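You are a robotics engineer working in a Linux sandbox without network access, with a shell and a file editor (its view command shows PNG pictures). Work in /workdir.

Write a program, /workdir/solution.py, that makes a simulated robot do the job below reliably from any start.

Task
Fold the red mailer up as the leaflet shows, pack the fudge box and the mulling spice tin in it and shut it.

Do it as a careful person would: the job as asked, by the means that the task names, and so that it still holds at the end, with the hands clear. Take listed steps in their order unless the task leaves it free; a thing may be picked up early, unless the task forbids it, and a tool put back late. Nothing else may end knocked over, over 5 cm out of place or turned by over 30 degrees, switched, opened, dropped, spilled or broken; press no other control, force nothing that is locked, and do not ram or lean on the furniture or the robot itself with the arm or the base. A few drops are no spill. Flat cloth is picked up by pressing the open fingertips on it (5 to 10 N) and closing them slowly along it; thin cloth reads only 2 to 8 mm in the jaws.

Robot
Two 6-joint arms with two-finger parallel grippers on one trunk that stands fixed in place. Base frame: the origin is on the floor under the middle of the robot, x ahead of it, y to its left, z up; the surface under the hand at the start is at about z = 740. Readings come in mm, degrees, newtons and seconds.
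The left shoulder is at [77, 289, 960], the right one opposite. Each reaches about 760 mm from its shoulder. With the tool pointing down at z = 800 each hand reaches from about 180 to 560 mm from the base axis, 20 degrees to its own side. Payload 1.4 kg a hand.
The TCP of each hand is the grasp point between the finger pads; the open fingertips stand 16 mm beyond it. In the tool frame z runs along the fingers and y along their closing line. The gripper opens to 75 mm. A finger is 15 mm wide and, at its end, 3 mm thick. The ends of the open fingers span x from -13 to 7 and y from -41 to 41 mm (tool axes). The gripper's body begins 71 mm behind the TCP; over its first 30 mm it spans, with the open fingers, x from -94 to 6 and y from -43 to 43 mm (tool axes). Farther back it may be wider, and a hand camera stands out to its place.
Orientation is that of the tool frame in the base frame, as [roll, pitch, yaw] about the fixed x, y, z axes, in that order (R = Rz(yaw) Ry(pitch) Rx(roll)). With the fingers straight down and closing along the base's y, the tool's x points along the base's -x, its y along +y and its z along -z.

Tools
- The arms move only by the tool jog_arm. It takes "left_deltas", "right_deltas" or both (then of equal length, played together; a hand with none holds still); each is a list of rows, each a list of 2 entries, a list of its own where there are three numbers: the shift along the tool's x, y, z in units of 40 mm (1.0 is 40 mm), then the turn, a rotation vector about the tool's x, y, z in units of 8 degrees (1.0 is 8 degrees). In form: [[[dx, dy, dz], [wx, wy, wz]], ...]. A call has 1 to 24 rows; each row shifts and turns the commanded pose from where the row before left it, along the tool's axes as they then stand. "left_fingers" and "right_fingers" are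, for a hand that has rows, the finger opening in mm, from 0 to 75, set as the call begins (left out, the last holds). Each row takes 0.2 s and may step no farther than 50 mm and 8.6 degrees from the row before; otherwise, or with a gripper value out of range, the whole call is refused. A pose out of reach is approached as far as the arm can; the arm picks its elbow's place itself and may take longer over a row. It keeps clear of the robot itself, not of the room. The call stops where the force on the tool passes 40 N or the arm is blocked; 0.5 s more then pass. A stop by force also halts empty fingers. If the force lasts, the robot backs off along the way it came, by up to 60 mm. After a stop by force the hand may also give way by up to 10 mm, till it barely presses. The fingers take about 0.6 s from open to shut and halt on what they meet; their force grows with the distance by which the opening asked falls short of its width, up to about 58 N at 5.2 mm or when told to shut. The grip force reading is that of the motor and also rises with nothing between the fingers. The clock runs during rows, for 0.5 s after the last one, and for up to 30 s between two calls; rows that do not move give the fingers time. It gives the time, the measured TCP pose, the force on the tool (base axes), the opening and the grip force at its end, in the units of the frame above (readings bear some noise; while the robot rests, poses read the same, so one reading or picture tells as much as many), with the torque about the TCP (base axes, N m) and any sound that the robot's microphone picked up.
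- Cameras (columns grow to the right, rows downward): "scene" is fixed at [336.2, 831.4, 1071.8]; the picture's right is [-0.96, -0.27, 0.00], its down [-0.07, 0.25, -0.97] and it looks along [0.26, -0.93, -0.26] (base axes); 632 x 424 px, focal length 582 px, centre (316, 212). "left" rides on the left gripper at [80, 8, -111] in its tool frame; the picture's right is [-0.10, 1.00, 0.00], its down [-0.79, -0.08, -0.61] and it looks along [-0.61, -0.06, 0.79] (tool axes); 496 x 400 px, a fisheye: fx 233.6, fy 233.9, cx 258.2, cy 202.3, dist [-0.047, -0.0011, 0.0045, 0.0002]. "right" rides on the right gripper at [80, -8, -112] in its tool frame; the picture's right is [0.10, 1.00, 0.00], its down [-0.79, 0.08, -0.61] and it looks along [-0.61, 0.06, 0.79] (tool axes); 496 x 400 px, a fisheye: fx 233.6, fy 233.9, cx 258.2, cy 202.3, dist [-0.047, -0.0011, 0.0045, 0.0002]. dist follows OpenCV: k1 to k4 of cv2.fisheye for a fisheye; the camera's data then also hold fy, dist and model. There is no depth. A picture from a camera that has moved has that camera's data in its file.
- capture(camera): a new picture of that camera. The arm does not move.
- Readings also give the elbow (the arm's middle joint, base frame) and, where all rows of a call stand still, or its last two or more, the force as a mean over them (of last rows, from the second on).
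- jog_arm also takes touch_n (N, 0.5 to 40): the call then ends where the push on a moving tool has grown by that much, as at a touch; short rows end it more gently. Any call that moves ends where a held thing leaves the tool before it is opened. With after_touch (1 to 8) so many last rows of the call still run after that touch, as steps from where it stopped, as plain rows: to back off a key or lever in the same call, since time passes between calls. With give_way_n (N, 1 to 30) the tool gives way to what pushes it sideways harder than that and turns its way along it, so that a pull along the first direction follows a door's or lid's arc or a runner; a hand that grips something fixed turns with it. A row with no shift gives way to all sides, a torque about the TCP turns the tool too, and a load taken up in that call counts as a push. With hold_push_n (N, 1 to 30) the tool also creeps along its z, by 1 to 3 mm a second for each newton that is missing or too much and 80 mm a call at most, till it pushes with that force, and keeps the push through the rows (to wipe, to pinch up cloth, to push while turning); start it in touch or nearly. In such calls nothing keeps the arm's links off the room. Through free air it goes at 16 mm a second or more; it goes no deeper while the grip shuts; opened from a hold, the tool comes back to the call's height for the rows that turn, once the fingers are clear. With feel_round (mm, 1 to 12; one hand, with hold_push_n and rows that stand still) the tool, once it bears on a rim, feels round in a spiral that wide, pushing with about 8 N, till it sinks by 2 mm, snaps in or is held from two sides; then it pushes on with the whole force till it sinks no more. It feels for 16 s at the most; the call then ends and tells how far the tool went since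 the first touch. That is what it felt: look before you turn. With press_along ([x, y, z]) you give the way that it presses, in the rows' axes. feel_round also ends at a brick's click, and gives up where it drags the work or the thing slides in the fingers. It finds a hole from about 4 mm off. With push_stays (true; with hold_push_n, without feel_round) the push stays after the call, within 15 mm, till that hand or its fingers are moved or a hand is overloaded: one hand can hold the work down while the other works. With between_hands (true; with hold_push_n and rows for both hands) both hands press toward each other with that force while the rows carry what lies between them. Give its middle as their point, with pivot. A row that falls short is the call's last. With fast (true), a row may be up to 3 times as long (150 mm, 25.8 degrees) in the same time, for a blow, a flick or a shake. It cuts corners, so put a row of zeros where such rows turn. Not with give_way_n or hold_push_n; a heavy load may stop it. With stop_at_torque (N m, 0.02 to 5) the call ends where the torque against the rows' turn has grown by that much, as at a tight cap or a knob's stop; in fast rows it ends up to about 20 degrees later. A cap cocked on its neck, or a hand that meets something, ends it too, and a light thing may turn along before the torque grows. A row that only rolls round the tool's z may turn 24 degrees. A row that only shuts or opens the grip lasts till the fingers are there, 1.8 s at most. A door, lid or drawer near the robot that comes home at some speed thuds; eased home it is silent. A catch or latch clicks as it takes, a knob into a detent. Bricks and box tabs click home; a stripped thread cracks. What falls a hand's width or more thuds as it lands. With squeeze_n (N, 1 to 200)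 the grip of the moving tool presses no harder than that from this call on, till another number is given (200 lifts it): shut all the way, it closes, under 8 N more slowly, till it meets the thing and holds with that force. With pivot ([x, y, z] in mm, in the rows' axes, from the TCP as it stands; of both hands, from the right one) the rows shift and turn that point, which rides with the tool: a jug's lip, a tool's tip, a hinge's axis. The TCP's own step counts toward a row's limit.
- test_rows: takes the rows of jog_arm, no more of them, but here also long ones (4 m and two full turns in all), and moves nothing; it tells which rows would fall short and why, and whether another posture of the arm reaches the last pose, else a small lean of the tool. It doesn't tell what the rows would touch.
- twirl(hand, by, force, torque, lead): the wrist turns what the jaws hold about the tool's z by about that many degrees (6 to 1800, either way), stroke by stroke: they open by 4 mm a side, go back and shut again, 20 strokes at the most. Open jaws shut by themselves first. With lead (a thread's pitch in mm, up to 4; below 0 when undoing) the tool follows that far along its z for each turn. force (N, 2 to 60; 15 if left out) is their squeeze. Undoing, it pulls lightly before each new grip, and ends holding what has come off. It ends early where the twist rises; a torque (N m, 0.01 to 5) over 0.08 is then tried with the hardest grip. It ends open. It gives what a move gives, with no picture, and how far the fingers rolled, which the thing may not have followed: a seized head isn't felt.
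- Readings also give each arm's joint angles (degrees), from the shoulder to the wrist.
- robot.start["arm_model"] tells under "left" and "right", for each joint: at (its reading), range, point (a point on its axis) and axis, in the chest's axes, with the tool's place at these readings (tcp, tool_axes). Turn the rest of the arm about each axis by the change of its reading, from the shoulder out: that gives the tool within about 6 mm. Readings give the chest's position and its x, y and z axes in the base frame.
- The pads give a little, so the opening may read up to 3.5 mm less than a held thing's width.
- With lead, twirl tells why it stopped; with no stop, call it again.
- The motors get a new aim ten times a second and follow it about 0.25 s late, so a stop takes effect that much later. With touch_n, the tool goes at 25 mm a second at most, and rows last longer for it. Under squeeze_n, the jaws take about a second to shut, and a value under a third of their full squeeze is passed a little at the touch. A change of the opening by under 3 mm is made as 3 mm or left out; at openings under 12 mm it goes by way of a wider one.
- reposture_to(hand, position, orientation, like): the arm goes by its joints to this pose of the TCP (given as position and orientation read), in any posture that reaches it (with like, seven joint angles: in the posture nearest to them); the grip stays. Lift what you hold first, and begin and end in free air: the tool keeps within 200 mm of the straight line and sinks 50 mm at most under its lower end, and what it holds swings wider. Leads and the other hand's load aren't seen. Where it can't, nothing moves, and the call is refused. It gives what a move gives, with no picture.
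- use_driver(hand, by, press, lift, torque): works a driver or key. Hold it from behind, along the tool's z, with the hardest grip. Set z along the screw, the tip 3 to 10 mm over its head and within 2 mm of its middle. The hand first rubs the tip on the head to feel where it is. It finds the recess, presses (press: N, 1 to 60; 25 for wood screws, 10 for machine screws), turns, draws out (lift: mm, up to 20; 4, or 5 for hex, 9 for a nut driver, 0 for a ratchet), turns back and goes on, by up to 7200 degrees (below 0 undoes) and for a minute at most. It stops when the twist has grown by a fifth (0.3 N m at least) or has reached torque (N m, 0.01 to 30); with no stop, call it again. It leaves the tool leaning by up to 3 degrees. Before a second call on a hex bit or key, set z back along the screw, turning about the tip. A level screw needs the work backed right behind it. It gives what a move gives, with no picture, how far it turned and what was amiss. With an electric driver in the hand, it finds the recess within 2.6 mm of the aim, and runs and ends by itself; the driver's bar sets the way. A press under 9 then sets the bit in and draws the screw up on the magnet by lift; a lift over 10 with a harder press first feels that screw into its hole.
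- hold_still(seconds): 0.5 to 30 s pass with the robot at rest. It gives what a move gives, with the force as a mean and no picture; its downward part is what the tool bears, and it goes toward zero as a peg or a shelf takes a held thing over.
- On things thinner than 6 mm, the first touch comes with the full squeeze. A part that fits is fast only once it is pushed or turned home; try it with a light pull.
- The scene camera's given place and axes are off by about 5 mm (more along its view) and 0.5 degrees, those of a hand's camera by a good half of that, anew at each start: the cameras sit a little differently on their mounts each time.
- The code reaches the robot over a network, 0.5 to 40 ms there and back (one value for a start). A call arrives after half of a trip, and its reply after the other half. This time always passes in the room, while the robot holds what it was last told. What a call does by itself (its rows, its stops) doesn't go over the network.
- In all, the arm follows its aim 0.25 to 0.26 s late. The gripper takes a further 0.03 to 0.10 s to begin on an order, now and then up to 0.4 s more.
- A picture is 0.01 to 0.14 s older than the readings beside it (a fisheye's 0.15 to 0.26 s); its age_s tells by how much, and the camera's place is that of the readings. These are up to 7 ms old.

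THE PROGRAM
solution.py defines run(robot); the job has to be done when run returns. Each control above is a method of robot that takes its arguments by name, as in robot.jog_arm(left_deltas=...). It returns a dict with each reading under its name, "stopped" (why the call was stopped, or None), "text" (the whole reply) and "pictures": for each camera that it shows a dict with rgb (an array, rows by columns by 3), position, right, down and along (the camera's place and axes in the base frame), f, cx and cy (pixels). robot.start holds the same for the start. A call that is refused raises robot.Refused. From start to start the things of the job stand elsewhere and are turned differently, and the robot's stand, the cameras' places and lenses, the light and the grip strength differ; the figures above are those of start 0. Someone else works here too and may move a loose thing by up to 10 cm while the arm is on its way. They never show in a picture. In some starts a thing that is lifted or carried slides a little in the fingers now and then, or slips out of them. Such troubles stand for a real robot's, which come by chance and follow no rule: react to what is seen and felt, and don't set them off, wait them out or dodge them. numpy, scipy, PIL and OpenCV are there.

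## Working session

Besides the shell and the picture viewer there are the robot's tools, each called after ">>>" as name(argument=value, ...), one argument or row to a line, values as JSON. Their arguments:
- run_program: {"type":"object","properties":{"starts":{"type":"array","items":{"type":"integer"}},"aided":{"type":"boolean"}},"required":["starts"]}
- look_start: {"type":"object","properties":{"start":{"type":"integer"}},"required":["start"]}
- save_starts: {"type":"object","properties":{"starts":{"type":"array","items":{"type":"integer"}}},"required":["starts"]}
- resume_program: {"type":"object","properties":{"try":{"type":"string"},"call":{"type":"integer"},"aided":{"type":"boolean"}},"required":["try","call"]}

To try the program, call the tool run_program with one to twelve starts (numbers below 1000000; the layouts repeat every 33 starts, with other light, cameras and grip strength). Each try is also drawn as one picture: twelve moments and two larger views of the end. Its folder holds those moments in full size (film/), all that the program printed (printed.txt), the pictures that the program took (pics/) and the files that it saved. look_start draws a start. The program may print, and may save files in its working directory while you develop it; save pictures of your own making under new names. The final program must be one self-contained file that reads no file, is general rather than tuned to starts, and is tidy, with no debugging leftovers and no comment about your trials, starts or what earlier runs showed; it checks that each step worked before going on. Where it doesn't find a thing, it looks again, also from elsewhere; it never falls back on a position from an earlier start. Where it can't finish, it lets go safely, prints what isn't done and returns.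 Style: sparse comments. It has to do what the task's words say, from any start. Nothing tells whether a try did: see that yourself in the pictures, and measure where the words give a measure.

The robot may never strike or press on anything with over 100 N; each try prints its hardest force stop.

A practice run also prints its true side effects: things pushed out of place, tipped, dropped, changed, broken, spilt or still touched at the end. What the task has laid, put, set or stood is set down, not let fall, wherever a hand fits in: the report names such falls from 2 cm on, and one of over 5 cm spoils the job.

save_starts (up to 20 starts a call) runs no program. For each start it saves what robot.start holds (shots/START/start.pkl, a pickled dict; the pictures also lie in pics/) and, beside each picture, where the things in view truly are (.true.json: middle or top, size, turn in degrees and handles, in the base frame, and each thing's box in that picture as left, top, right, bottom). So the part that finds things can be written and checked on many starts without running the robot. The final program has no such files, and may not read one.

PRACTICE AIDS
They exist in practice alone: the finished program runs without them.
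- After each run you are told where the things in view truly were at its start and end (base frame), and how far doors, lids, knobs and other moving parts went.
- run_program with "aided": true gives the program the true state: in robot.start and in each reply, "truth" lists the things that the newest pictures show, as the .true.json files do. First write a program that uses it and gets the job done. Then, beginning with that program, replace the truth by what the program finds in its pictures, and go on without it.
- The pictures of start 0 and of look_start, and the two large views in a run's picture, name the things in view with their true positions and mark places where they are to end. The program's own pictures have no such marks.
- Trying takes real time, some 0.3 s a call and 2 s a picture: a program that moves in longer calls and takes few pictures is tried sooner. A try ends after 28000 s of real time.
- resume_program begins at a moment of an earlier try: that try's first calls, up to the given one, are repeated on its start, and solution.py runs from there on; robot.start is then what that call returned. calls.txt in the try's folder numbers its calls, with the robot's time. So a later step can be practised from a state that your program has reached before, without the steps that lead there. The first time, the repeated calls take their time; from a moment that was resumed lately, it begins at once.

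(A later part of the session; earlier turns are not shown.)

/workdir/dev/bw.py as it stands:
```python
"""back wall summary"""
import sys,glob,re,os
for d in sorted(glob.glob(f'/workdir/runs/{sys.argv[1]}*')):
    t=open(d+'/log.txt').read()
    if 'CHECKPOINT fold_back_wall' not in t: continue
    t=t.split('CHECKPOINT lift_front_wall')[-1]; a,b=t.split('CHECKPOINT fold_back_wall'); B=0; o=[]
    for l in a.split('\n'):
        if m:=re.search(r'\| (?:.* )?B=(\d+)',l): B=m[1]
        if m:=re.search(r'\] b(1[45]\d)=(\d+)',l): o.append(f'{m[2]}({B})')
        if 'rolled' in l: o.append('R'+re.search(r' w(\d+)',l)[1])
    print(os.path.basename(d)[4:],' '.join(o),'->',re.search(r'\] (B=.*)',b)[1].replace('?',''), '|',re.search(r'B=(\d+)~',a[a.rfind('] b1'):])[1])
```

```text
truly, at the end (base frame, mm): red mailer middle [397.0, -6.0, 741.0], turned -91.0 degrees; red mailer inside top [401.0, -6.0, 743.0], turned -91.0 degrees; mulling spice tin middle [401.0, -5.0, 770.0], turned 89.0 degrees; red mailer right wall top middle [395.0, -96.0, 805.0], turned to 90.3 degrees (shut 90.0, open 0.0); red mailer right front ear middle [364.0, -96.0, 772.0], turned to 89.5 degrees (shut 90.0, open 0.0); red mailer left wall top middle [399.0, 84.0, 804.0], turned to 90.6 degrees (shut 90.0, open 0.0); red mailer right outer wall middle [395.0, -100.0, 773.0], turned to 89.6 degrees (shut 90.0, open 0.0); red mailer right inner wall middle [396.0, -92.0, 773.0], turned to 89.1 degrees (shut 90.0, open 0.0); red mailer left outer wall middle [399.0, 87.0, 773.0], turned to 89.6 degrees (shut 90.0, open 0.0); red mailer left inner wall middle [398.0, 80.0, 773.0], turned to 88.8 degrees (shut 90.0, open 0.0); red mailer left lid wing middle [399.0, 74.0, 779.0], turned to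 94.3 degrees (shut 90.0, open 0.0); red mailer front wall middle [340.0, -5.0, 773.0], turned to 89.2 degrees (shut 90.0, open 0.0); red mailer lid middle [397.0, -6.0, 802.0], turned to 91.2 degrees (shut 90.0, open 0.0); red mailer tuck flap middle [343.0, -5.0, 772.0], turned to 88.4 degrees (shut 90.0, open 0.0); red mailer back wall middle [453.0, -7.0, 773.0], turned to 91.2 degrees (shut 90.0, open 0.0)
truly, parts that move: red mailer front wall turns from 90 (shut) to 0 (open) degrees: 0 at the start, 0 to 141.6 on the way, 89.2 at the end; red mailer right front ear turns from 90 (shut) to 0 (open) degrees: -0 at the start, -8.6 to 172 on the way, 89.5 at the end; red mailer left front ear turns from 90 (shut) to 0 (open) degrees: -0 at the start, -8.6 to 172 on the way, 89.5 at the end; red mailer right outer wall turns from 90 (shut) to 0 (open) degrees: -0 at the start, -0 to 90.4 on the way, 89.6 at the end; red mailer right wall top turns from 90 (shut) to 0 (open) degrees: 0 at the start, -0.1 to 99.3 on the way, 90.3 at the end; red mailer right inner wall turns from 90 (shut) to 0 (open) degrees: 0 at the start, 0 to 100.2 on the way, 89.1 at the end; red mailer left outer wall turns from 90 (shut) to 0 (open) degrees: -0 at the start, -0 to 90.4 on the way, 89.6 at the end; red mailer back wall turns from 90 (shut) to 0 (open) degrees: -0 at the start, -0 to 160.9 on the way, 91.2 at the end
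DONE

start 66027: the program ran to its end; ended at 790 s after 453 calls; force stops 0; side effects: none; picture: runs/101_start66027/film.png
truly, at the start (base frame, mm): red mailer middle [426.0, -223.0, 741.0], turned -36.0 degrees; fudge box middle [364.0, 112.0, 749.0], turned 7.0 degrees; red mailer inside top [428.0, -220.0, 743.0], turned -36.0 degrees; mulling spice tin middle [390.0, -452.0, 749.0], turned 145.0 degrees; red mailer left inner wall middle [269.0, -109.0, 741.0], turned to 0.0 degrees (shut 90.0, open 0.0); red mailer left wall top middle [297.0, -129.0, 741.0], turned to 0.0 degrees (shut 90.0, open 0.0); red mailer left back ear middle [384.0, -86.0, 741.0], turned to 0.0 degrees (shut 90.0, open 0.0); red mailer left outer wall middle [325.0, -150.0, 741.0], turned to -0.0 degrees (shut 90.0, open 0.0); red mailer left lid wing middle [444.0, -20.0, 741.0], turned to 0.0 degrees (shut 90.0, open 0.0); red mailer left front ear middle [282.0, -225.0, 741.0], turned to -0.0 degrees (shut 90.0, open 0.0); red mailer front wall middle [374.0, -294.0, 741.0], turned to 0.0 degrees (shut 90.0, open 0.0); red mailer back wall middle [478.0, -152.0, 741.0], turned to -0.0 degrees (shut 90.0, open 0.0); red mailer right front ear middle [468.0, -361.0, 741.0], turned to -0.0 degrees (shut 90.0, open 0.0); red mailer lid middle [529.0, -83.0, 741.0], turned to -0.0 degrees (shut 90.0, open 0.0); red mailer right outer wall middle [527.0, -297.0, 741.0], turned to -0.0 degrees (shut 90.0, open 0.0); red mailer tuck flap middle [578.0, -16.0, 741.0], turned to -0.0 degrees (shut 90.0, open 0.0)
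truly, at the end (base frame, mm): red mailer middle [409.0, -2.0, 741.0], turned -91.0 degrees; red mailer inside top [413.0, -2.0, 743.0], turned -91.0 degrees; mulling spice tin middle [412.0, -5.0, 770.0], turned -92.0 degrees; red mailer right wall top middle [408.0, -92.0, 805.0], turned to 90.3 degrees (shut 90.0, open 0.0); red mailer left wall top middle [410.0, 89.0, 804.0], turned to 90.7 degrees (shut 90.0, open 0.0); red mailer right outer wall middle [408.0, -95.0, 773.0], turned to 89.6 degrees (shut 90.0, open 0.0); red mailer right inner wall middle [408.0, -88.0, 773.0], turned to 89.0 degrees (shut 90.0, open 0.0); red mailer left outer wall middle [410.0, 92.0, 773.0], turned to 89.6 degrees (shut 90.0, open 0.0); red mailer left inner wall middle [410.0, 85.0, 773.0], turned to 88.6 degrees (shut 90.0, open 0.0); red mailer left lid wing middle [411.0, 78.0, 779.0], turned to 94.6 degrees (shut 90.0, open 0.0); red mailer lid middle [410.0, -2.0, 802.0], turned to 91.2 degrees (shut 90.0, open 0.0); red mailer front wall middle [352.0, -1.0, 773.0], turned to 89.2 degrees (shut 90.0, open 0.0); red mailer tuck flap middle [355.0, -1.0, 772.0], turned to 88.4 degrees (shut 90.0, open 0.0); red mailer back wall middle [465.0, -2.0, 773.0], turned to 91.2 degrees (shut 90.0, open 0.0)
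truly, parts that move: red mailer left inner wall turns from 90 (shut) to 0 (open) degrees: 0 at the start, 0 to 110.4 on the way, 88.6 at the end; red mailer left wall top turns from 90 (shut) to 0 (open) degrees: 0 at the start, 0 to 98.6 on the way, 90.7 at the end; red mailer left back ear turns from 90 (shut) to 0 (open) degrees: 0 at the start, -76.7 to 160.5 on the way, 89.5 at the end; red mailer left outer wall turns from 90 (shut) to 0 (open) degrees: -0 at the start, -0 to 90.4 on the way, 89.6 at the end; red mailer left lid wing turns from 90 (shut) to 0 (open) degrees: 0 at the start, 0 to 172 on the way, 94.6 at the end; red mailer left front ear turns from 90 (shut) to 0 (open) degrees: -0 at the start, -9 to 172 on the way, 89.5 at the end; red mailer front wall turns from 90 (shut) to 0 (open) degrees: 0 at the start, 0 to 141.9 on the way, 89.2 at the end; red mailer back wall turns from 90 (shut) to 0 (open) degrees: -0 at the start, -0 to 160.8 on the way, 91.2 at the end
DONE

start 66029: the program ran to its end; ended at 805 s after 475 calls; force stops 0; side effects: none; picture: runs/101_start66029/film.png
truly, at the start (base frame, mm): red mailer middle [555.0, 67.0, 741.0], turned 75.0 degrees; fudge box middle [550.0, 338.0, 749.0], turned 58.0 degrees; red mailer inside top [552.0, 68.0, 743.0], turned 75.0 degrees; mulling spice tin middle [697.0, -209.0, 749.0], turned 116.0 degrees; red mailer right lid wing middle [414.0, 214.0, 741.0], turned to 0.0 degrees (shut 90.0, open 0.0)
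truly, at the end (base frame, mm): red mailer middle [388.0, 3.0, 741.0], turned -93.0 degrees; fudge box middle [390.0, 0.0, 752.0], turned -92.0 degrees; red mailer inside top [392.0, 3.0, 743.0], turned -93.0 degrees; mulling spice tin middle [389.0, -5.0, 770.0], turned 87.0 degrees; red mailer right wall top middle [383.0, -87.0, 805.0], turned to 90.1 degrees (shut 90.0, open 0.0); red mailer left wall top middle [392.0, 93.0, 804.0], turned to 91.3 degrees (shut 90.0, open 0.0); red mailer right outer wall middle [383.0, -90.0, 773.0], turned to 89.6 degrees (shut 90.0, open 0.0); red mailer left outer wall middle [392.0, 96.0, 773.0], turned to 89.6 degrees (shut 90.0, open 0.0); red mailer right inner wall middle [384.0, -83.0, 774.0], turned to 89.2 degrees (shut 90.0, open 0.0); red mailer left inner wall middle [392.0, 89.0, 773.0], turned to 88.0 degrees (shut 90.0, open 0.0); red mailer left lid wing middle [392.0, 83.0, 779.0], turned to 94.4 degrees (shut 90.0, open 0.0); red mailer front wall middle [331.0, 6.0, 773.0], turned to 89.2 degrees (shut 90.0, open 0.0); red mailer tuck flap middle [334.0, 5.0, 772.0], turned to 88.3 degrees (shut 90.0, open 0.0); red mailer lid middle [388.0, 3.0, 802.0], turned to 91.3 degrees (shut 90.0, open 0.0); red mailer back wall middle [443.0, 0.0, 773.0], turned to 91.1 degrees (shut 90.0, open 0.0)
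truly, parts that move: red mailer right lid wing turns from 90 (shut) to 0 (open) degrees: 0 at the start, 0 to 172 on the way, 94.2 at the end; red mailer tuck flap turns from 90 (shut) to 0 (open) degrees: -0 at the start, -0 to 117.3 on the way, 88.3 at the end; red mailer right back ear turns from 90 (shut) to 0 (open) degrees: 0 at the start, -76.6 to 172 on the way, 89.5 at the end; red mailer lid turns from 90 (shut) to 0 (open) degrees: -0 at the start, -29.4 to 91.3 on the way, 91.3 at the end; red mailer back wall turns from 90 (shut) to 0 (open) degrees: -0 at the start, -0 to 160.8 on the way, 91.1 at the end; red mailer right inner wall turns from 90 (shut) to 0 (open) degrees: 0 at the start, 0 to 99.6 on the way, 89.2 at the end; red mailer right wall top turns from 90 (shut) to 0 (open) degrees: 0 at the start, 0 to 99.2 on the way, 90.1 at the end; red mailer right outer wall turns from 90 (shut) to 0 (open) degrees: -0 at the start, -0 to 90.4 on the way, 89.6 at the end
DONE

start 66030: the program ran to its end; ended at 766 s after 442 calls; force stops 0; side effects: none; picture: runs/101_start66030/film.png
truly, at the start (base frame, mm): red mailer middle [363.0, -114.0, 741.0], turned 26.0 degrees; fudge box middle [442.0, 259.0, 749.0], turned 31.0 degrees; red mailer inside top [361.0, -111.0, 743.0], turned 26.0 degrees; mulling spice tin middle [499.0, -446.0, 749.0], turned -73.0 degrees; red mailer left front ear middle [297.0, -243.0, 741.0], turned to -0.0 degrees (shut 90.0, open 0.0); red mailer tuck flap middle [250.0, 117.0, 741.0], turned to -0.0 degrees (shut 90.0, open 0.0); red mailer left inner wall middle [188.0, -200.0, 741.0], turned to -0.0 degrees (shut 90.0, open 0.0); red mailer right lid wing middle [381.0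, 89.0, 741.0], turned to 0.0 degrees (shut 90.0, open 0.0); red mailer left wall top middle [219.0, -185.0, 741.0], turned to -0.0 degrees (shut 90.0, open 0.0); red mailer left outer wall middle [250.0, -169.0, 741.0], turned to -0.0 degrees (shut 90.0, open 0.0); red mailer lid middle [286.0, 42.0, 741.0], turned to -0.0 degrees (shut 90.0, open 0.0); red mailer front wall middle [401.0, -193.0, 741.0], turned to 0.0 degrees (shut 90.0, open 0.0)
truly, at the end (base frame, mm): red mailer middle [392.0, -1.0, 741.0], turned -91.0 degrees; fudge box middle [395.0, 1.0, 752.0], turned -91.0 degrees; red mailer inside top [396.0, -1.0, 743.0], turned -91.0 degrees; mulling spice tin middle [392.0, 1.0, 770.0], turned 89.0 degrees; red mailer right wall top middle [389.0, -91.0, 805.0], turned to 86.5 degrees (shut 90.0, open 0.0); red mailer right outer wall middle [389.0, -95.0, 773.0], turned to 89.6 degrees (shut 90.0, open 0.0); red mailer left wall top middle [394.0, 89.0, 804.0], turned to 91.1 degrees (shut 90.0, open 0.0); red mailer right inner wall middle [389.0, -87.0, 774.0], turned to 92.9 degrees (shut 90.0, open 0.0); red mailer right lid wing middle [390.0, -81.0, 779.0], turned to 94.2 degrees (shut 90.0, open 0.0); red mailer left outer wall middle [394.0, 92.0, 773.0], turned to 89.6 degrees (shut 90.0, open 0.0); red mailer left inner wall middle [394.0, 85.0, 773.0], turned to 88.3 degrees (shut 90.0, open 0.0); red mailer left lid wing middle [395.0, 79.0, 779.0], turned to 94.6 degrees (shut 90.0, open 0.0); red mailer lid middle [392.0, -1.0, 802.0], turned to 91.2 degrees (shut 90.0, open 0.0); red mailer front wall middle [335.0, 0.0, 773.0], turned to 89.2 degrees (shut 90.0, open 0.0); red mailer tuck flap middle [338.0, 0.0, 772.0], turned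 to 88.4 degrees (shut 90.0, open 0.0); red mailer back wall middle [447.0, -2.0, 773.0], turned to 91.2 degrees (shut 90.0, open 0.0)
truly, parts that move: red mailer left front ear turns from 90 (shut) to 0 (open) degrees: -0 at the start, -9 to 172 on the way, 89.5 at the end; red mailer tuck flap turns from 90 (shut) to 0 (open) degrees: -0 at the start, -0.1 to 115.1 on the way, 88.4 at the end; red mailer left inner wall turns from 90 (shut) to 0 (open) degrees: -0 at the start, -0.1 to 110 on the way, 88.3 at the end; red mailer right lid wing turns from 90 (shut) to 0 (open) degrees: 0 at the start, -1.1 to 172 on the way, 94.2 at the end; red mailer left wall top turns from 90 (shut) to 0 (open) degrees: -0 at the start, -0.1 to 99 on the way, 91.1 at the end; red mailer left outer wall turns from 90 (shut) to 0 (open) degrees: -0 at the start, -0.1 to 90.4 on the way, 89.6 at the end; red mailer lid turns from 90 (shut) to 0 (open) degrees: -0 at the start, -31 to 91.2 on the way, 91.2 at the end; red mailer front wall turns from 90 (shut) to 0 (open) degrees: 0 at the start, 0 to 141.9 on the way, 89.2 at the end
DONE
```

```bash
cd /workdir; tar czf bak/src_101.tgz src; python dev/sm.py 101 | grep -v "^     " | cut -c1-300; python dev/bw.py 101 | cut -c1-90; grep -h "\] s80 " runs/101*/log.txt | awk '{$1="";print}' | sed 's/f\[[^]]*\]//' | cut -d'|' -f1,2 | head -8
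```

```text
101_start33017 s:20 sba:43 lob:71 lfw:96 fbw:132 ffw:149 fre:180 fle:204 fls:243 frs:299 pb:331 ft:346 fw:406 s:438
101_start66001 s:16 sba:40 {46 (right hand): the force on the tool passe} lob:70 lfw:98 fbw:172 ffw:189 fre:223 fle:247 fls:289 frs:331 pb:364 ft:379 fw:440 s:484
101_start66003 s:16 sba:40 lob:77 lfw:105 fbw:162 ffw:179 fre:215 fle:240 fls:279 frs:320 pb:352 ft:366 fw:429 s:465
101_start66005 s:16 sba:39 lob:67 lfw:94 fbw:130 ffw:147 fre:182 fle:207 fls:245 frs:290 pb:324 ft:337 fw:397 s:429
101_start66006 s:16 sba:38 lob:66 lfw:90 
   TROUBLE the back wall does not come up
   fbw:275 ffw:292 fre:324 fle:349 fls:391 frs:433 <N461> pb:479 ft:495 fw:556 s:588
101_start66011 s:20 sba:59 {72 (right hand): the force on the tool passe} lob:89 lfw:115 fbw:152 ffw:169 fre:201 fle:227 fls:269 frs:313 pb:346 ft:367 fw:427 s:459
101_start66019 s:20 sba:45 lob:73 lfw:96 fbw:132 ffw:149 fre:182 fle:207 fls:246 frs:289 pb:338 ft:354 fw:413 s:445
101_start66020 s:20 sba:60 lob:106 lfw:132 fbw:193 ffw:210 fre:243 fle:266 fls:305 frs:348 pb:377 ft:391 fw:450 s:484
101_start66025 s:20 sba:55 lob:101 lfw:124 fbw:163 ffw:180 fre:212 fle:236 fls:276 frs:317 <N349> <N351> <N353> <N355> pb:371 ft:388 fw:447 s:484
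101_start66027 s:16 sba:31 lob:59 lfw:86 fbw:138 ffw:155 fre:185 fle:208 fls:253 frs:292 <N307> <N309> <N313> pb:341 ft:359 fw:419 s:452
101_start66029 s:16 sba:47 lob:93 lfw:120 fbw:176 ffw:193 fre:227 fle:252 fls:294 frs:333 pb:367 ft:383 fw:442 s:474
101_start66030 s:16 sba:28 lob:47 lfw:73 fbw:143 ffw:160 fre:189 fle:213 fls:252 frs:293 <N307> pb:337 ft:350 fw:409 s:441
start33017 R56 143(145) 148(152) 156(160) 156(160) -> B=88 F=34 lbe=-39 L=-11 rbe=-39 | 88
start66001 R45 R40 R55 143(144) 147(149) 156(159) 157(161) -> B=87 F=39 lbe=-38 L=-10 rbe=
start66003 R36 R55 144(144) 148(148) 156(157) 159(161) -> B=87 F=32 lbe=-37 L=-10 rbe=-37 
start66005 R55 144(144) 148(149) 157(159) 159(161) -> B=87 F=32 lbe=-37 L=-9 rbe=-37 | 87
start66006 R40 R37 R33 R0 R34 R33 R42 R3 R56 143(145) 148(150) 157(159) 159(161) -> B=87 F
start66011 R58 145(144) 149(149) 158(158) 161(161) -> B=87 F=33 lbe=-37 L=-10 rbe=-37 | 86
start66019 R55 142(144) 147(149) 154(157) 157(161) -> B=87 F=32 lbe=-37 L=-9 rbe=-37 | 87
start66020 R46 R56 144(144) 148(149) 157(158) 159(161) -> B=87 F=31 lbe=-37 L=-10 rbe=-37 
start66025 R60 143(144) 148(150) 156(159) 157(161) -> B=87 F=33 lbe=-38 L=-10 rbe=-38 | 87
start66027 R27 R55 144(144) 148(149) 157(158) 159(161) -> B=87 F=31 lbe=-37 L=-10 rbe=-37 
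start66029 R43 R61 143(144) 148(149) 158(159) 160(161) -> B=88 F=34 lbe=-37 L=-10 rbe=-37 
start66030 R0 R30 R55 143(145) 147(150) 157(160) 158(161) -> B=87 F=34 lbe=-38 L=-11 rbe=-
 s80 l:[-65 -10 89] e[3 -8 -1]  w45.1 | lt=48 
 s80 r:[67 -11 88] e[-1 -9 -2]  w45.1 | rt=48 
 s80 l:[-69 -6 90] e[-1 -4 -1]  w44.9 | lt=43 
 s80 r:[69 -9 89] e[1 -7 -2]  w44.9 | rt=43 
 s80 l:[-67 -10 89] e[1 -8 -2]  w45.0 | li=11 lt=47 
 s80 r:[69 -10 87] e[1 -8 -3]  w45.0 | rt=45 
 s80 l:[-68 -10 88] e[0 -8 -3]  w44.9 | lt=49 
 s80 r:[69 -10 87] e[1 -8 -4]  w44.9 | rt=48 
```

```bash
cd /workdir && cat dev/final.sh && ls && ls bak && wc -l src/*.py
```

```text
#!/bin/bash
cd /workdir; cat src/*.py | grep -v '#dev$' > solution.py; python -m py_compile solution.py && wc -l solution.py
__pycache__
bak
dev
pics
runs
shots
solution.py
src
start0
solution_089.py
src_081.tgz
src_088.tgz
src_089.tgz
src_098.tgz
src_101.tgz
   444 src/a_core.py
    67 src/b_shapes.py
   102 src/c_mailer.py
   396 src/d_sight.py
   176 src/e_motion.py
   282 src/f_items.py
   425 src/g_tray.py
   277 src/h_lid.py
    65 src/i_run.py
  2234 total
```

```bash
cd /workdir && ls runs | tail -15 && for s in 66001 66005 66011; do echo == $s; grep -n -i "stop\|force" runs/101_start$s/calls.txt | head -20; done
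```

```text
098_start33032
099_start33017
100_start33021
101_start33017
101_start66001
101_start66003
101_start66005
101_start66006
101_start66011
101_start66019
101_start66020
101_start66025
101_start66027
101_start66029
101_start66030
== 66001
== 66005
== 66011
```

```bash
cd /workdir && cat src/f_items.py
```

```text
# ---------------------------------------------------------------- the loose things

WORK_BLANK = planar(385, -155, 5)
DRAG_SPOTS = [(s * x, y) for s in (-1, 1) for x, y in ((114, -86), (114, 86), (106, 185), (190, 0))]
MIDDLE = np.array([0, 45, 3.])
OUTLOOKS = [(340, 250, 30), (300, 420, 5), (460, 400, 30), (300, 150, 5), (440, 180, 35)]  # x, y, tilt
SURE = 3.2


def stroke(h, points, camera, edge):
    """Poses that take the fingertip through these points, as far as the table and the arm's room go."""
    poses, balls = [], []
    for p in points:
        azimuth, far = bearing(h, p)
        P = put(p, facing(azimuth + 180 + camera, azimuth, np.clip((far - 420) / 3.5, 0, 40)))
        q, margin = inverse(h, P)
        b = arm_balls(h, q, 0)
        if margin < 8 or stand_gap(h, b) < 15 or p[0] < edge + 15:
            break
        poses.append(P)
        balls.append(b)
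    return poses, balls


def level_way(h, G, start, spot, yaws):
    """Poses that carry a thing just over the table to a spot, turned to whichever yaw suits the arm best."""
    ways = []
    for yaw, round_about in product(yaws, (0, 360)):
        by = wrap(yaw - yaw_of(start))
        by -= np.sign(by) * round_about
        way = [raised(planar(*(start[:2, 3] + (spot - start[:2, 3]) * t), yaw_of(start) + by * t * t) @ G, 12)
               for t in np.linspace(0, 1, 12)]
        ways.append((min(min(inverse(h, P)[1] for P in way[2:]), 25) - abs(by) / 100, way))
    return max(ways, key=lambda way: way[0])[1]


def opening_for(item):
    return item['size'][1] + (13 if item['floor'] > TABLE else 27)


class Clearer(Mover):
    """Finds the things on the table and lays them out for the work."""

    def __init__(self, robot):
        super().__init__(robot)
        self.edges, self.hand_for = [], {}

    def glance(self, h):
        found = self.eye.look(h)
        view = self.eye.view
        if found and (edge := near_edge(view)) is not None:
            self.edges.append(edge)
            self.eye.table_edge = np.percentile(self.edges, 75)
        for name in ITEMS:
            self.spot(view, name)

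    def spot(self, view, name):
        """Keeps the best sighting of a thing on the table; tells whether that is a sure one."""
        def plausible(p):
            x, y, _ = apply(inv(self.B), p)
            return self.eye.table_edge - 40 < p[0] < 715 and (abs(x) > 100 or abs(y) > 65 or self.angles['back wall'] < 45)

        item, doubt = find_item(view, name, plausible), self.lying.get(name, {'doubt': 9})['doubt']
        if item and item['doubt'] < doubt + .2:
            self.lying[name], doubt = item, item['doubt']
        return doubt < SURE

    def look_out(self, h, x, y, tilt):
        P = put([x, SIDE[h] * y, TABLE + 170], facing(180, 0, tilt))
        if self.room(h, P, 75, self.obstacles()) > 20:
            self.travel(h, P, 75)

    def survey(self):
        """Finds everything, and learns from the blank where the hands truly are."""
        for h in HANDS:
            self.glance(h)
        self.rest(*HANDS)
        for h in HANDS:
            target = np.clip(apply(self.B, MIDDLE), [330, -150, 0], [450, 150, 999])
            azimuth = bearing(h, target)[0]
            for camera, aside, tilt, far in ((70, 0, 15, 120), (0, 60, 40, 130), (-70, -30, 30, 110)):
                P = put(target, facing(azimuth + 180 + SIDE[h] * camera, azimuth - SIDE[h] * aside, tilt), (20, 0, far))
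                if self.room(h, P, 75, self.obstacles()) > 30:
                    self.travel(h, P, 75)
                    self.glance(h)
            self.look_out(h, *OUTLOOKS[0])
            self.glance(h)
        if self.eye.P[62, 62] > 3 ** 2:
            raise Trouble('the mailer is not found')
        for name, item in list(self.lying.items()):
            if item['doubt'] > SURE:
                self.search(name, 'left' if item['pose'][1, 3] > 0 else 'right')
        self.hand_for = dict(zip(sorted(ITEMS, key=lambda name: -self.place_of(name)[1, 3]), HANDS))

    def search(self, name, first):
        """Looks for a thing from one place after another."""
        for h, (x, y, tilt) in product((first, OTHER[first]), OUTLOOKS):
            with suppress(Trouble):
                self.look_out(h, x, y, tilt)
                if self.spot(View(self.hands, h), name):
                    break
        self.rest(*HANDS)

    def place_of(self, name):
        if name not in self.lying:
            self.search(name, self.hand_for.get(name, 'left'))
        if name not in self.lying:
            raise Trouble('the %s is not found' % name)
        return self.lying[name]['pose']

    def grasp_for(self, h, item, suits):
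        """The squarest suitable grasp across the thing for which the arm has room, in the thing's frame."""
        points, best = self.obstacles(), (-99, None)
        own = (np.abs(apply(inv(item['pose']), points)) < np.multiply(item['size'], [.5, .5, 1]) + 1).all(1)
        points = np.r_[points[~own & (points[:, 2] > item['floor'] + item['size'][2] + 3)], np.zeros((1, 3))]
        heights, least = ((5, 30, 60), -4) if item['floor'] > TABLE else ((25, 60), 15)
        for camera, along, across in product((0, 180), (0, 12, -12, 24, -24, 36, -36), (0, 7, -7)):
            G = put([0, 0, max(4 + abs(along) / 12 + abs(across) / 3, item['size'][2] - 22)], tilted(camera, along, across))
            room = min(self.room(h, raised(item['pose'] @ G, z), opening_for(item), points) for z in heights)
            merit = min(room, 24) - abs(along) / 4 - abs(across) / 2
            if room > least and inverse(h, item['pose'] @ G)[1] > 5 and merit > best[0] and suits(item, G):
                best = merit, G
        return best[1]

    def find_near(self, view, name, place):
        return find_item(view, name, lambda p: norm((p - place)[:2]) < 170)

    def close_look(self, h, name, P):
        """Tells whether the thing still lies where it was thought to."""
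        self.travel(h, P, 75)
        was = self.lying[name]['pose']
        item = self.find_near(View(self.hands, h), name, was[:3, 3])
        report_item(self, name, item) #dev
        if not item:
            del self.lying[name]
            return False
        self.lying[name] = item
        item['pose'] = item['pose'] @ pose(R=rot('z', 180 * (abs(wrap(yaw_of(item['pose']) - yaw_of(was))) > 90)))
        return norm(gap(was, item['pose'])[:2]) < 20 and norm(gap(was, item['pose'])[3:]) < 15

    def rake(self, h, name):
        """Draws a thing that lies too far for a grasp nearer with the fingertips."""
        p = self.place_of(name)[:3, 3]
        azimuth, far = bearing(h, p)
        out = rot('z', azimuth)[:, 0]
        if not self.close_look(h, name, put(p + 70 * UP - max(40, far - 580) * out, facing(azimuth + 180, azimuth, 44))):
            return
        item = self.lying[name]
        depth = (np.array(item['size'][:2]) / 2 / (np.abs(out @ item['pose'][:3, :2]) + 1e-6)).min()
        P = max((put(item['pose'][:3, 3] + out * (depth + 22) + 9 * UP, facing(azimuth + camera, azimuth, tilt))
                 for camera, tilt in ((180, 42), (125, 48), (-125, 48), (100, 52), (-100, 52))),
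                key=lambda P: min(inverse(h, raised(P, 25))[1], 4))
        self.travel(h, raised(pose(-out * 50) @ P, 45), 0)
        self.hands.move(**{h: [raised(P, 25), P, pose(-out * 125) @ P]}, step=14)
        self.hands.move(**{h: raised(pose(-out * 115) @ P, 55)})
        item['pose'] = pose(-out * 110) @ item['pose']

    def holds(self, h, width):
        return abs(self.hands.arm[h].width - width + 1) < 4.5

    def carry(self, h, way, item):
        """Tells whether the thing got to the end of the way; if it is held up, it is taken back and set down."""
        hands, start, arrived = self.hands, self.hands.arm[h].goal, False
        hands.carrying = True
        with suppress(Trouble):
            arrived = hands.move(**{h: way})
        hands.carrying = False
        held = self.holds(h, item['size'][1])
        if held and not arrived:
            passed = np.argmin([norm(gap(P, hands.arm[h].now())) for P in way])
            hands.move(**{h: way[:passed][::-1] + [raised(start, 12), start]})
        return arrived and held

    def pick(self, h, name, suits=lambda item, G: True):
        """Takes hold of a thing; gives the grasp in its frame and the thing."""
        for height in (60, 60, 100, 45, 80, 60, 120, 45, 80):
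            place, in_tray = self.place_of(name), self.lying[name]['floor'] > TABLE
            G = self.grasp_for(h, self.lying[name], suits)
            if G is None and in_tray:
                break
            if G is None:
                self.rake(h, name)
            elif self.close_look(h, name, raised(place @ G, height + 25 * in_tray)):
                item = self.lying[name]
                P = item['pose'] @ G
                self.hands.move(**{h: [raised(P, 28 + 45 * in_tray), P]}, fingers={h: opening_for(item)}, step=16)
                self.hands.settle(h, within=2)
                self.hands.grip(h, 0, wait=9, squeeze_n=ITEMS[name]['squeeze'])
                show(self, 'picked', [h]) #dev
                if self.holds(h, item['size'][1]):
                    return G, self.lying.pop(name)
                self.hands.grip(h, opening_for(item), squeeze_n=200)
                self.hands.move(**{h: raised(P, 60 + 25 * in_tray)})
        raise Trouble('the %s cannot be picked up' % name)

    def set_aside(self, name):
        """Lays a thing at the side of the table, clear of the folding."""
        h, card = self.hand_for[name], apply(self.B, card_dots({}))[:, :2]
        spots = [np.array([400, SIDE[h] * y]) for y in (480, 510, 540, 560)]
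        spot = next((p for p in spots if norm(card - p, axis=1).min() > 80), spots[-1])
        for _ in range(4):
            G, item = self.pick(h, name)
            way = level_way(h, G, item['pose'], spot, (0, 180))
            if min(inverse(h, P)[1] for P in way[2:]) < 5:
                way = level_way(h, G, item['pose'], spot, range(0, 360, 30))
            if self.carry(h, way, item):
                self.hands.move(**{h: raised(way[-1], -13)}, step=7)
            self.hands.grip(h, 75, squeeze_n=200)
            place = self.hands.arm[h].now() @ inv(G)
            self.lying[name] = dict(item, pose=planar(*place[:2, 3], yaw_of(place)))
            P = raised(self.hands.arm[h].goal, 60)
            self.hands.move(**{h: P})
            self.close_look(h, name, P)
            if norm(self.place_of(name)[:2, 3] - spot) < 35:
                return self.rest(h)
        raise Trouble('the %s cannot be set aside' % name)

    def set_both_aside(self):
        for name in ITEMS:
            if abs(self.place_of(name)[1, 3]) < 445:
                self.set_aside(name)

    def drag(self, goal, press=8):
        """Drags the flat blank toward a pose under two fingertips."""
        hands, B = self.hands, self.B
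        by, middle = wrap(yaw_of(goal) - yaw_of(B)), apply(B, MIDDLE)
        shift = apply(goal, MIDDLE) - middle
        count = int(max(norm(shift) / 25, abs(by) / 8)) + 1
        course = [pose(middle + shift * t, rot('z', by * t)) @ pose(-middle) @ B for t in np.arange(count + 1)[:9] / count]
        ways = {h: [] for h in HANDS}
        for h, spot in product(HANDS, DRAG_SPOTS):
            points = [apply(M, (*spot, 3)) for M in course]
            poses, balls = max((stroke(h, points, a, self.eye.table_edge) for a in (0, -50, 50, -100, 100)),
                               key=lambda option: len(option[0]))
            ways[h].append((np.array(spot), poses, balls))
        plans = []
        for (a, left, left_balls), (b, right, right_balls) in product(ways['left'], ways['right']):
            n = 0
            while n < min(len(left), len(right)) and norm(a - b) > 200 and ball_gap(left_balls[n], right_balls[n]) > 30:
                n += 1
            merit = n - norm((a + b) / 2 - MIDDLE[:2]) / 60 + norm(a - b) / 1000 - 99 * (n < 2)
            plans.append((merit, dict(left=left[:n], right=right[:n])))
        merit, way = max(plans, key=lambda plan: plan[0])
        say('drag', len(way['left']), 'of', count + 1) #dev
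        if merit < -50:
            raise Trouble('the blank cannot be moved')
        for h in HANDS:
            with suppress(Trouble):
                self.travel(h, raised(way[h][0], 45), 0)
        if any(norm(gap(hands.arm[h].goal, raised(way[h][0], 45))) > 1 for h in HANDS):
            self.rest(*HANDS)
            for h in HANDS:
                self.travel(h, raised(way[h][0], 45), 0)
        if not self.eye.look('right') or norm(gap(B, self.B)[:2]) > 15:
            return
        hands.move(**{h: [raised(w[0], 8), raised(w[0], -1)] for h, w in way.items()}, step=12, wait=0)
        hands.move(force={h: (-press * UP, TIP) for h in way})
        pushes = {h: (press * (.55 * np.array([unit(apply(Q, TIP) - apply(P, TIP)) for P, Q in zip(w, w[1:])]) - UP), TIP)
                  for h, w in way.items()}
        hands.move(**{h: w[1:] for h, w in way.items()}, force=pushes, step=22)
        self.eye.moved(14, 6, course[len(way['left']) - 1])
        hands.move(**{h: [raised(hands.arm[h].now(), z) for z in (3, 40, 100)] for h in way})
        if not self.eye.look('right') | self.eye.look('left'):
            self.eye.moved(80, 180)
            self.rest(*HANDS)
            if not self.eye.look('right') | self.eye.look('left'):
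                self.inspect('right')

    def lay_out_blank(self):
        """Draws the blank clear of whatever stands behind it, turns it there and slides it to the working place."""
        for _ in range(16):
            off, middle = gap(self.B, WORK_BLANK), apply(self.B, MIDDLE)
            if norm(off[:2]) < 14 and abs(off[5]) < 6:
                return self.rest('left')
            if abs(off[5]) < 25:
                self.drag(WORK_BLANK)
            else:
                yaw = yaw_of(self.B) if middle[0] > 400 else yaw_of(WORK_BLANK)
                self.drag(planar(365, -90, yaw) @ pose(-MIDDLE * [1, 1, 0]))
        raise Trouble('the blank does not get to the working place')
```

```bash
cd /workdir && head -5 runs/101_start66001/calls.txt; sed -n 40,50p runs/101_start66001/calls.txt | cut -c1-250; grep -n -i "stop" runs/101_start66001/printed.txt | cut -c1-260 | head; echo; grep -n -i "stop" runs/101_start66005/printed.txt | cut -c1-260 | head; echo;  grep -n -i "stop" runs/101_start66011/printed.txt | cut -c1-260 | head
```

```text
1 0.0 s capture
2 3.6 s capture
3 5.8 s jog_arm
4 8.0 s jog_arm
5 10.7 s jog_arm
40 73.4 s jog_arm
41 75.5 s jog_arm
42 78.5 s jog_arm
43 78.5 s capture
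44 80.3 s jog_arm
45 81.2 s jog_arm
46 84.8 s jog_arm
47 85.5 s reposture_to
48 86.2 s reposture_to
49 88.0 s jog_arm
50 88.0 s capture
```

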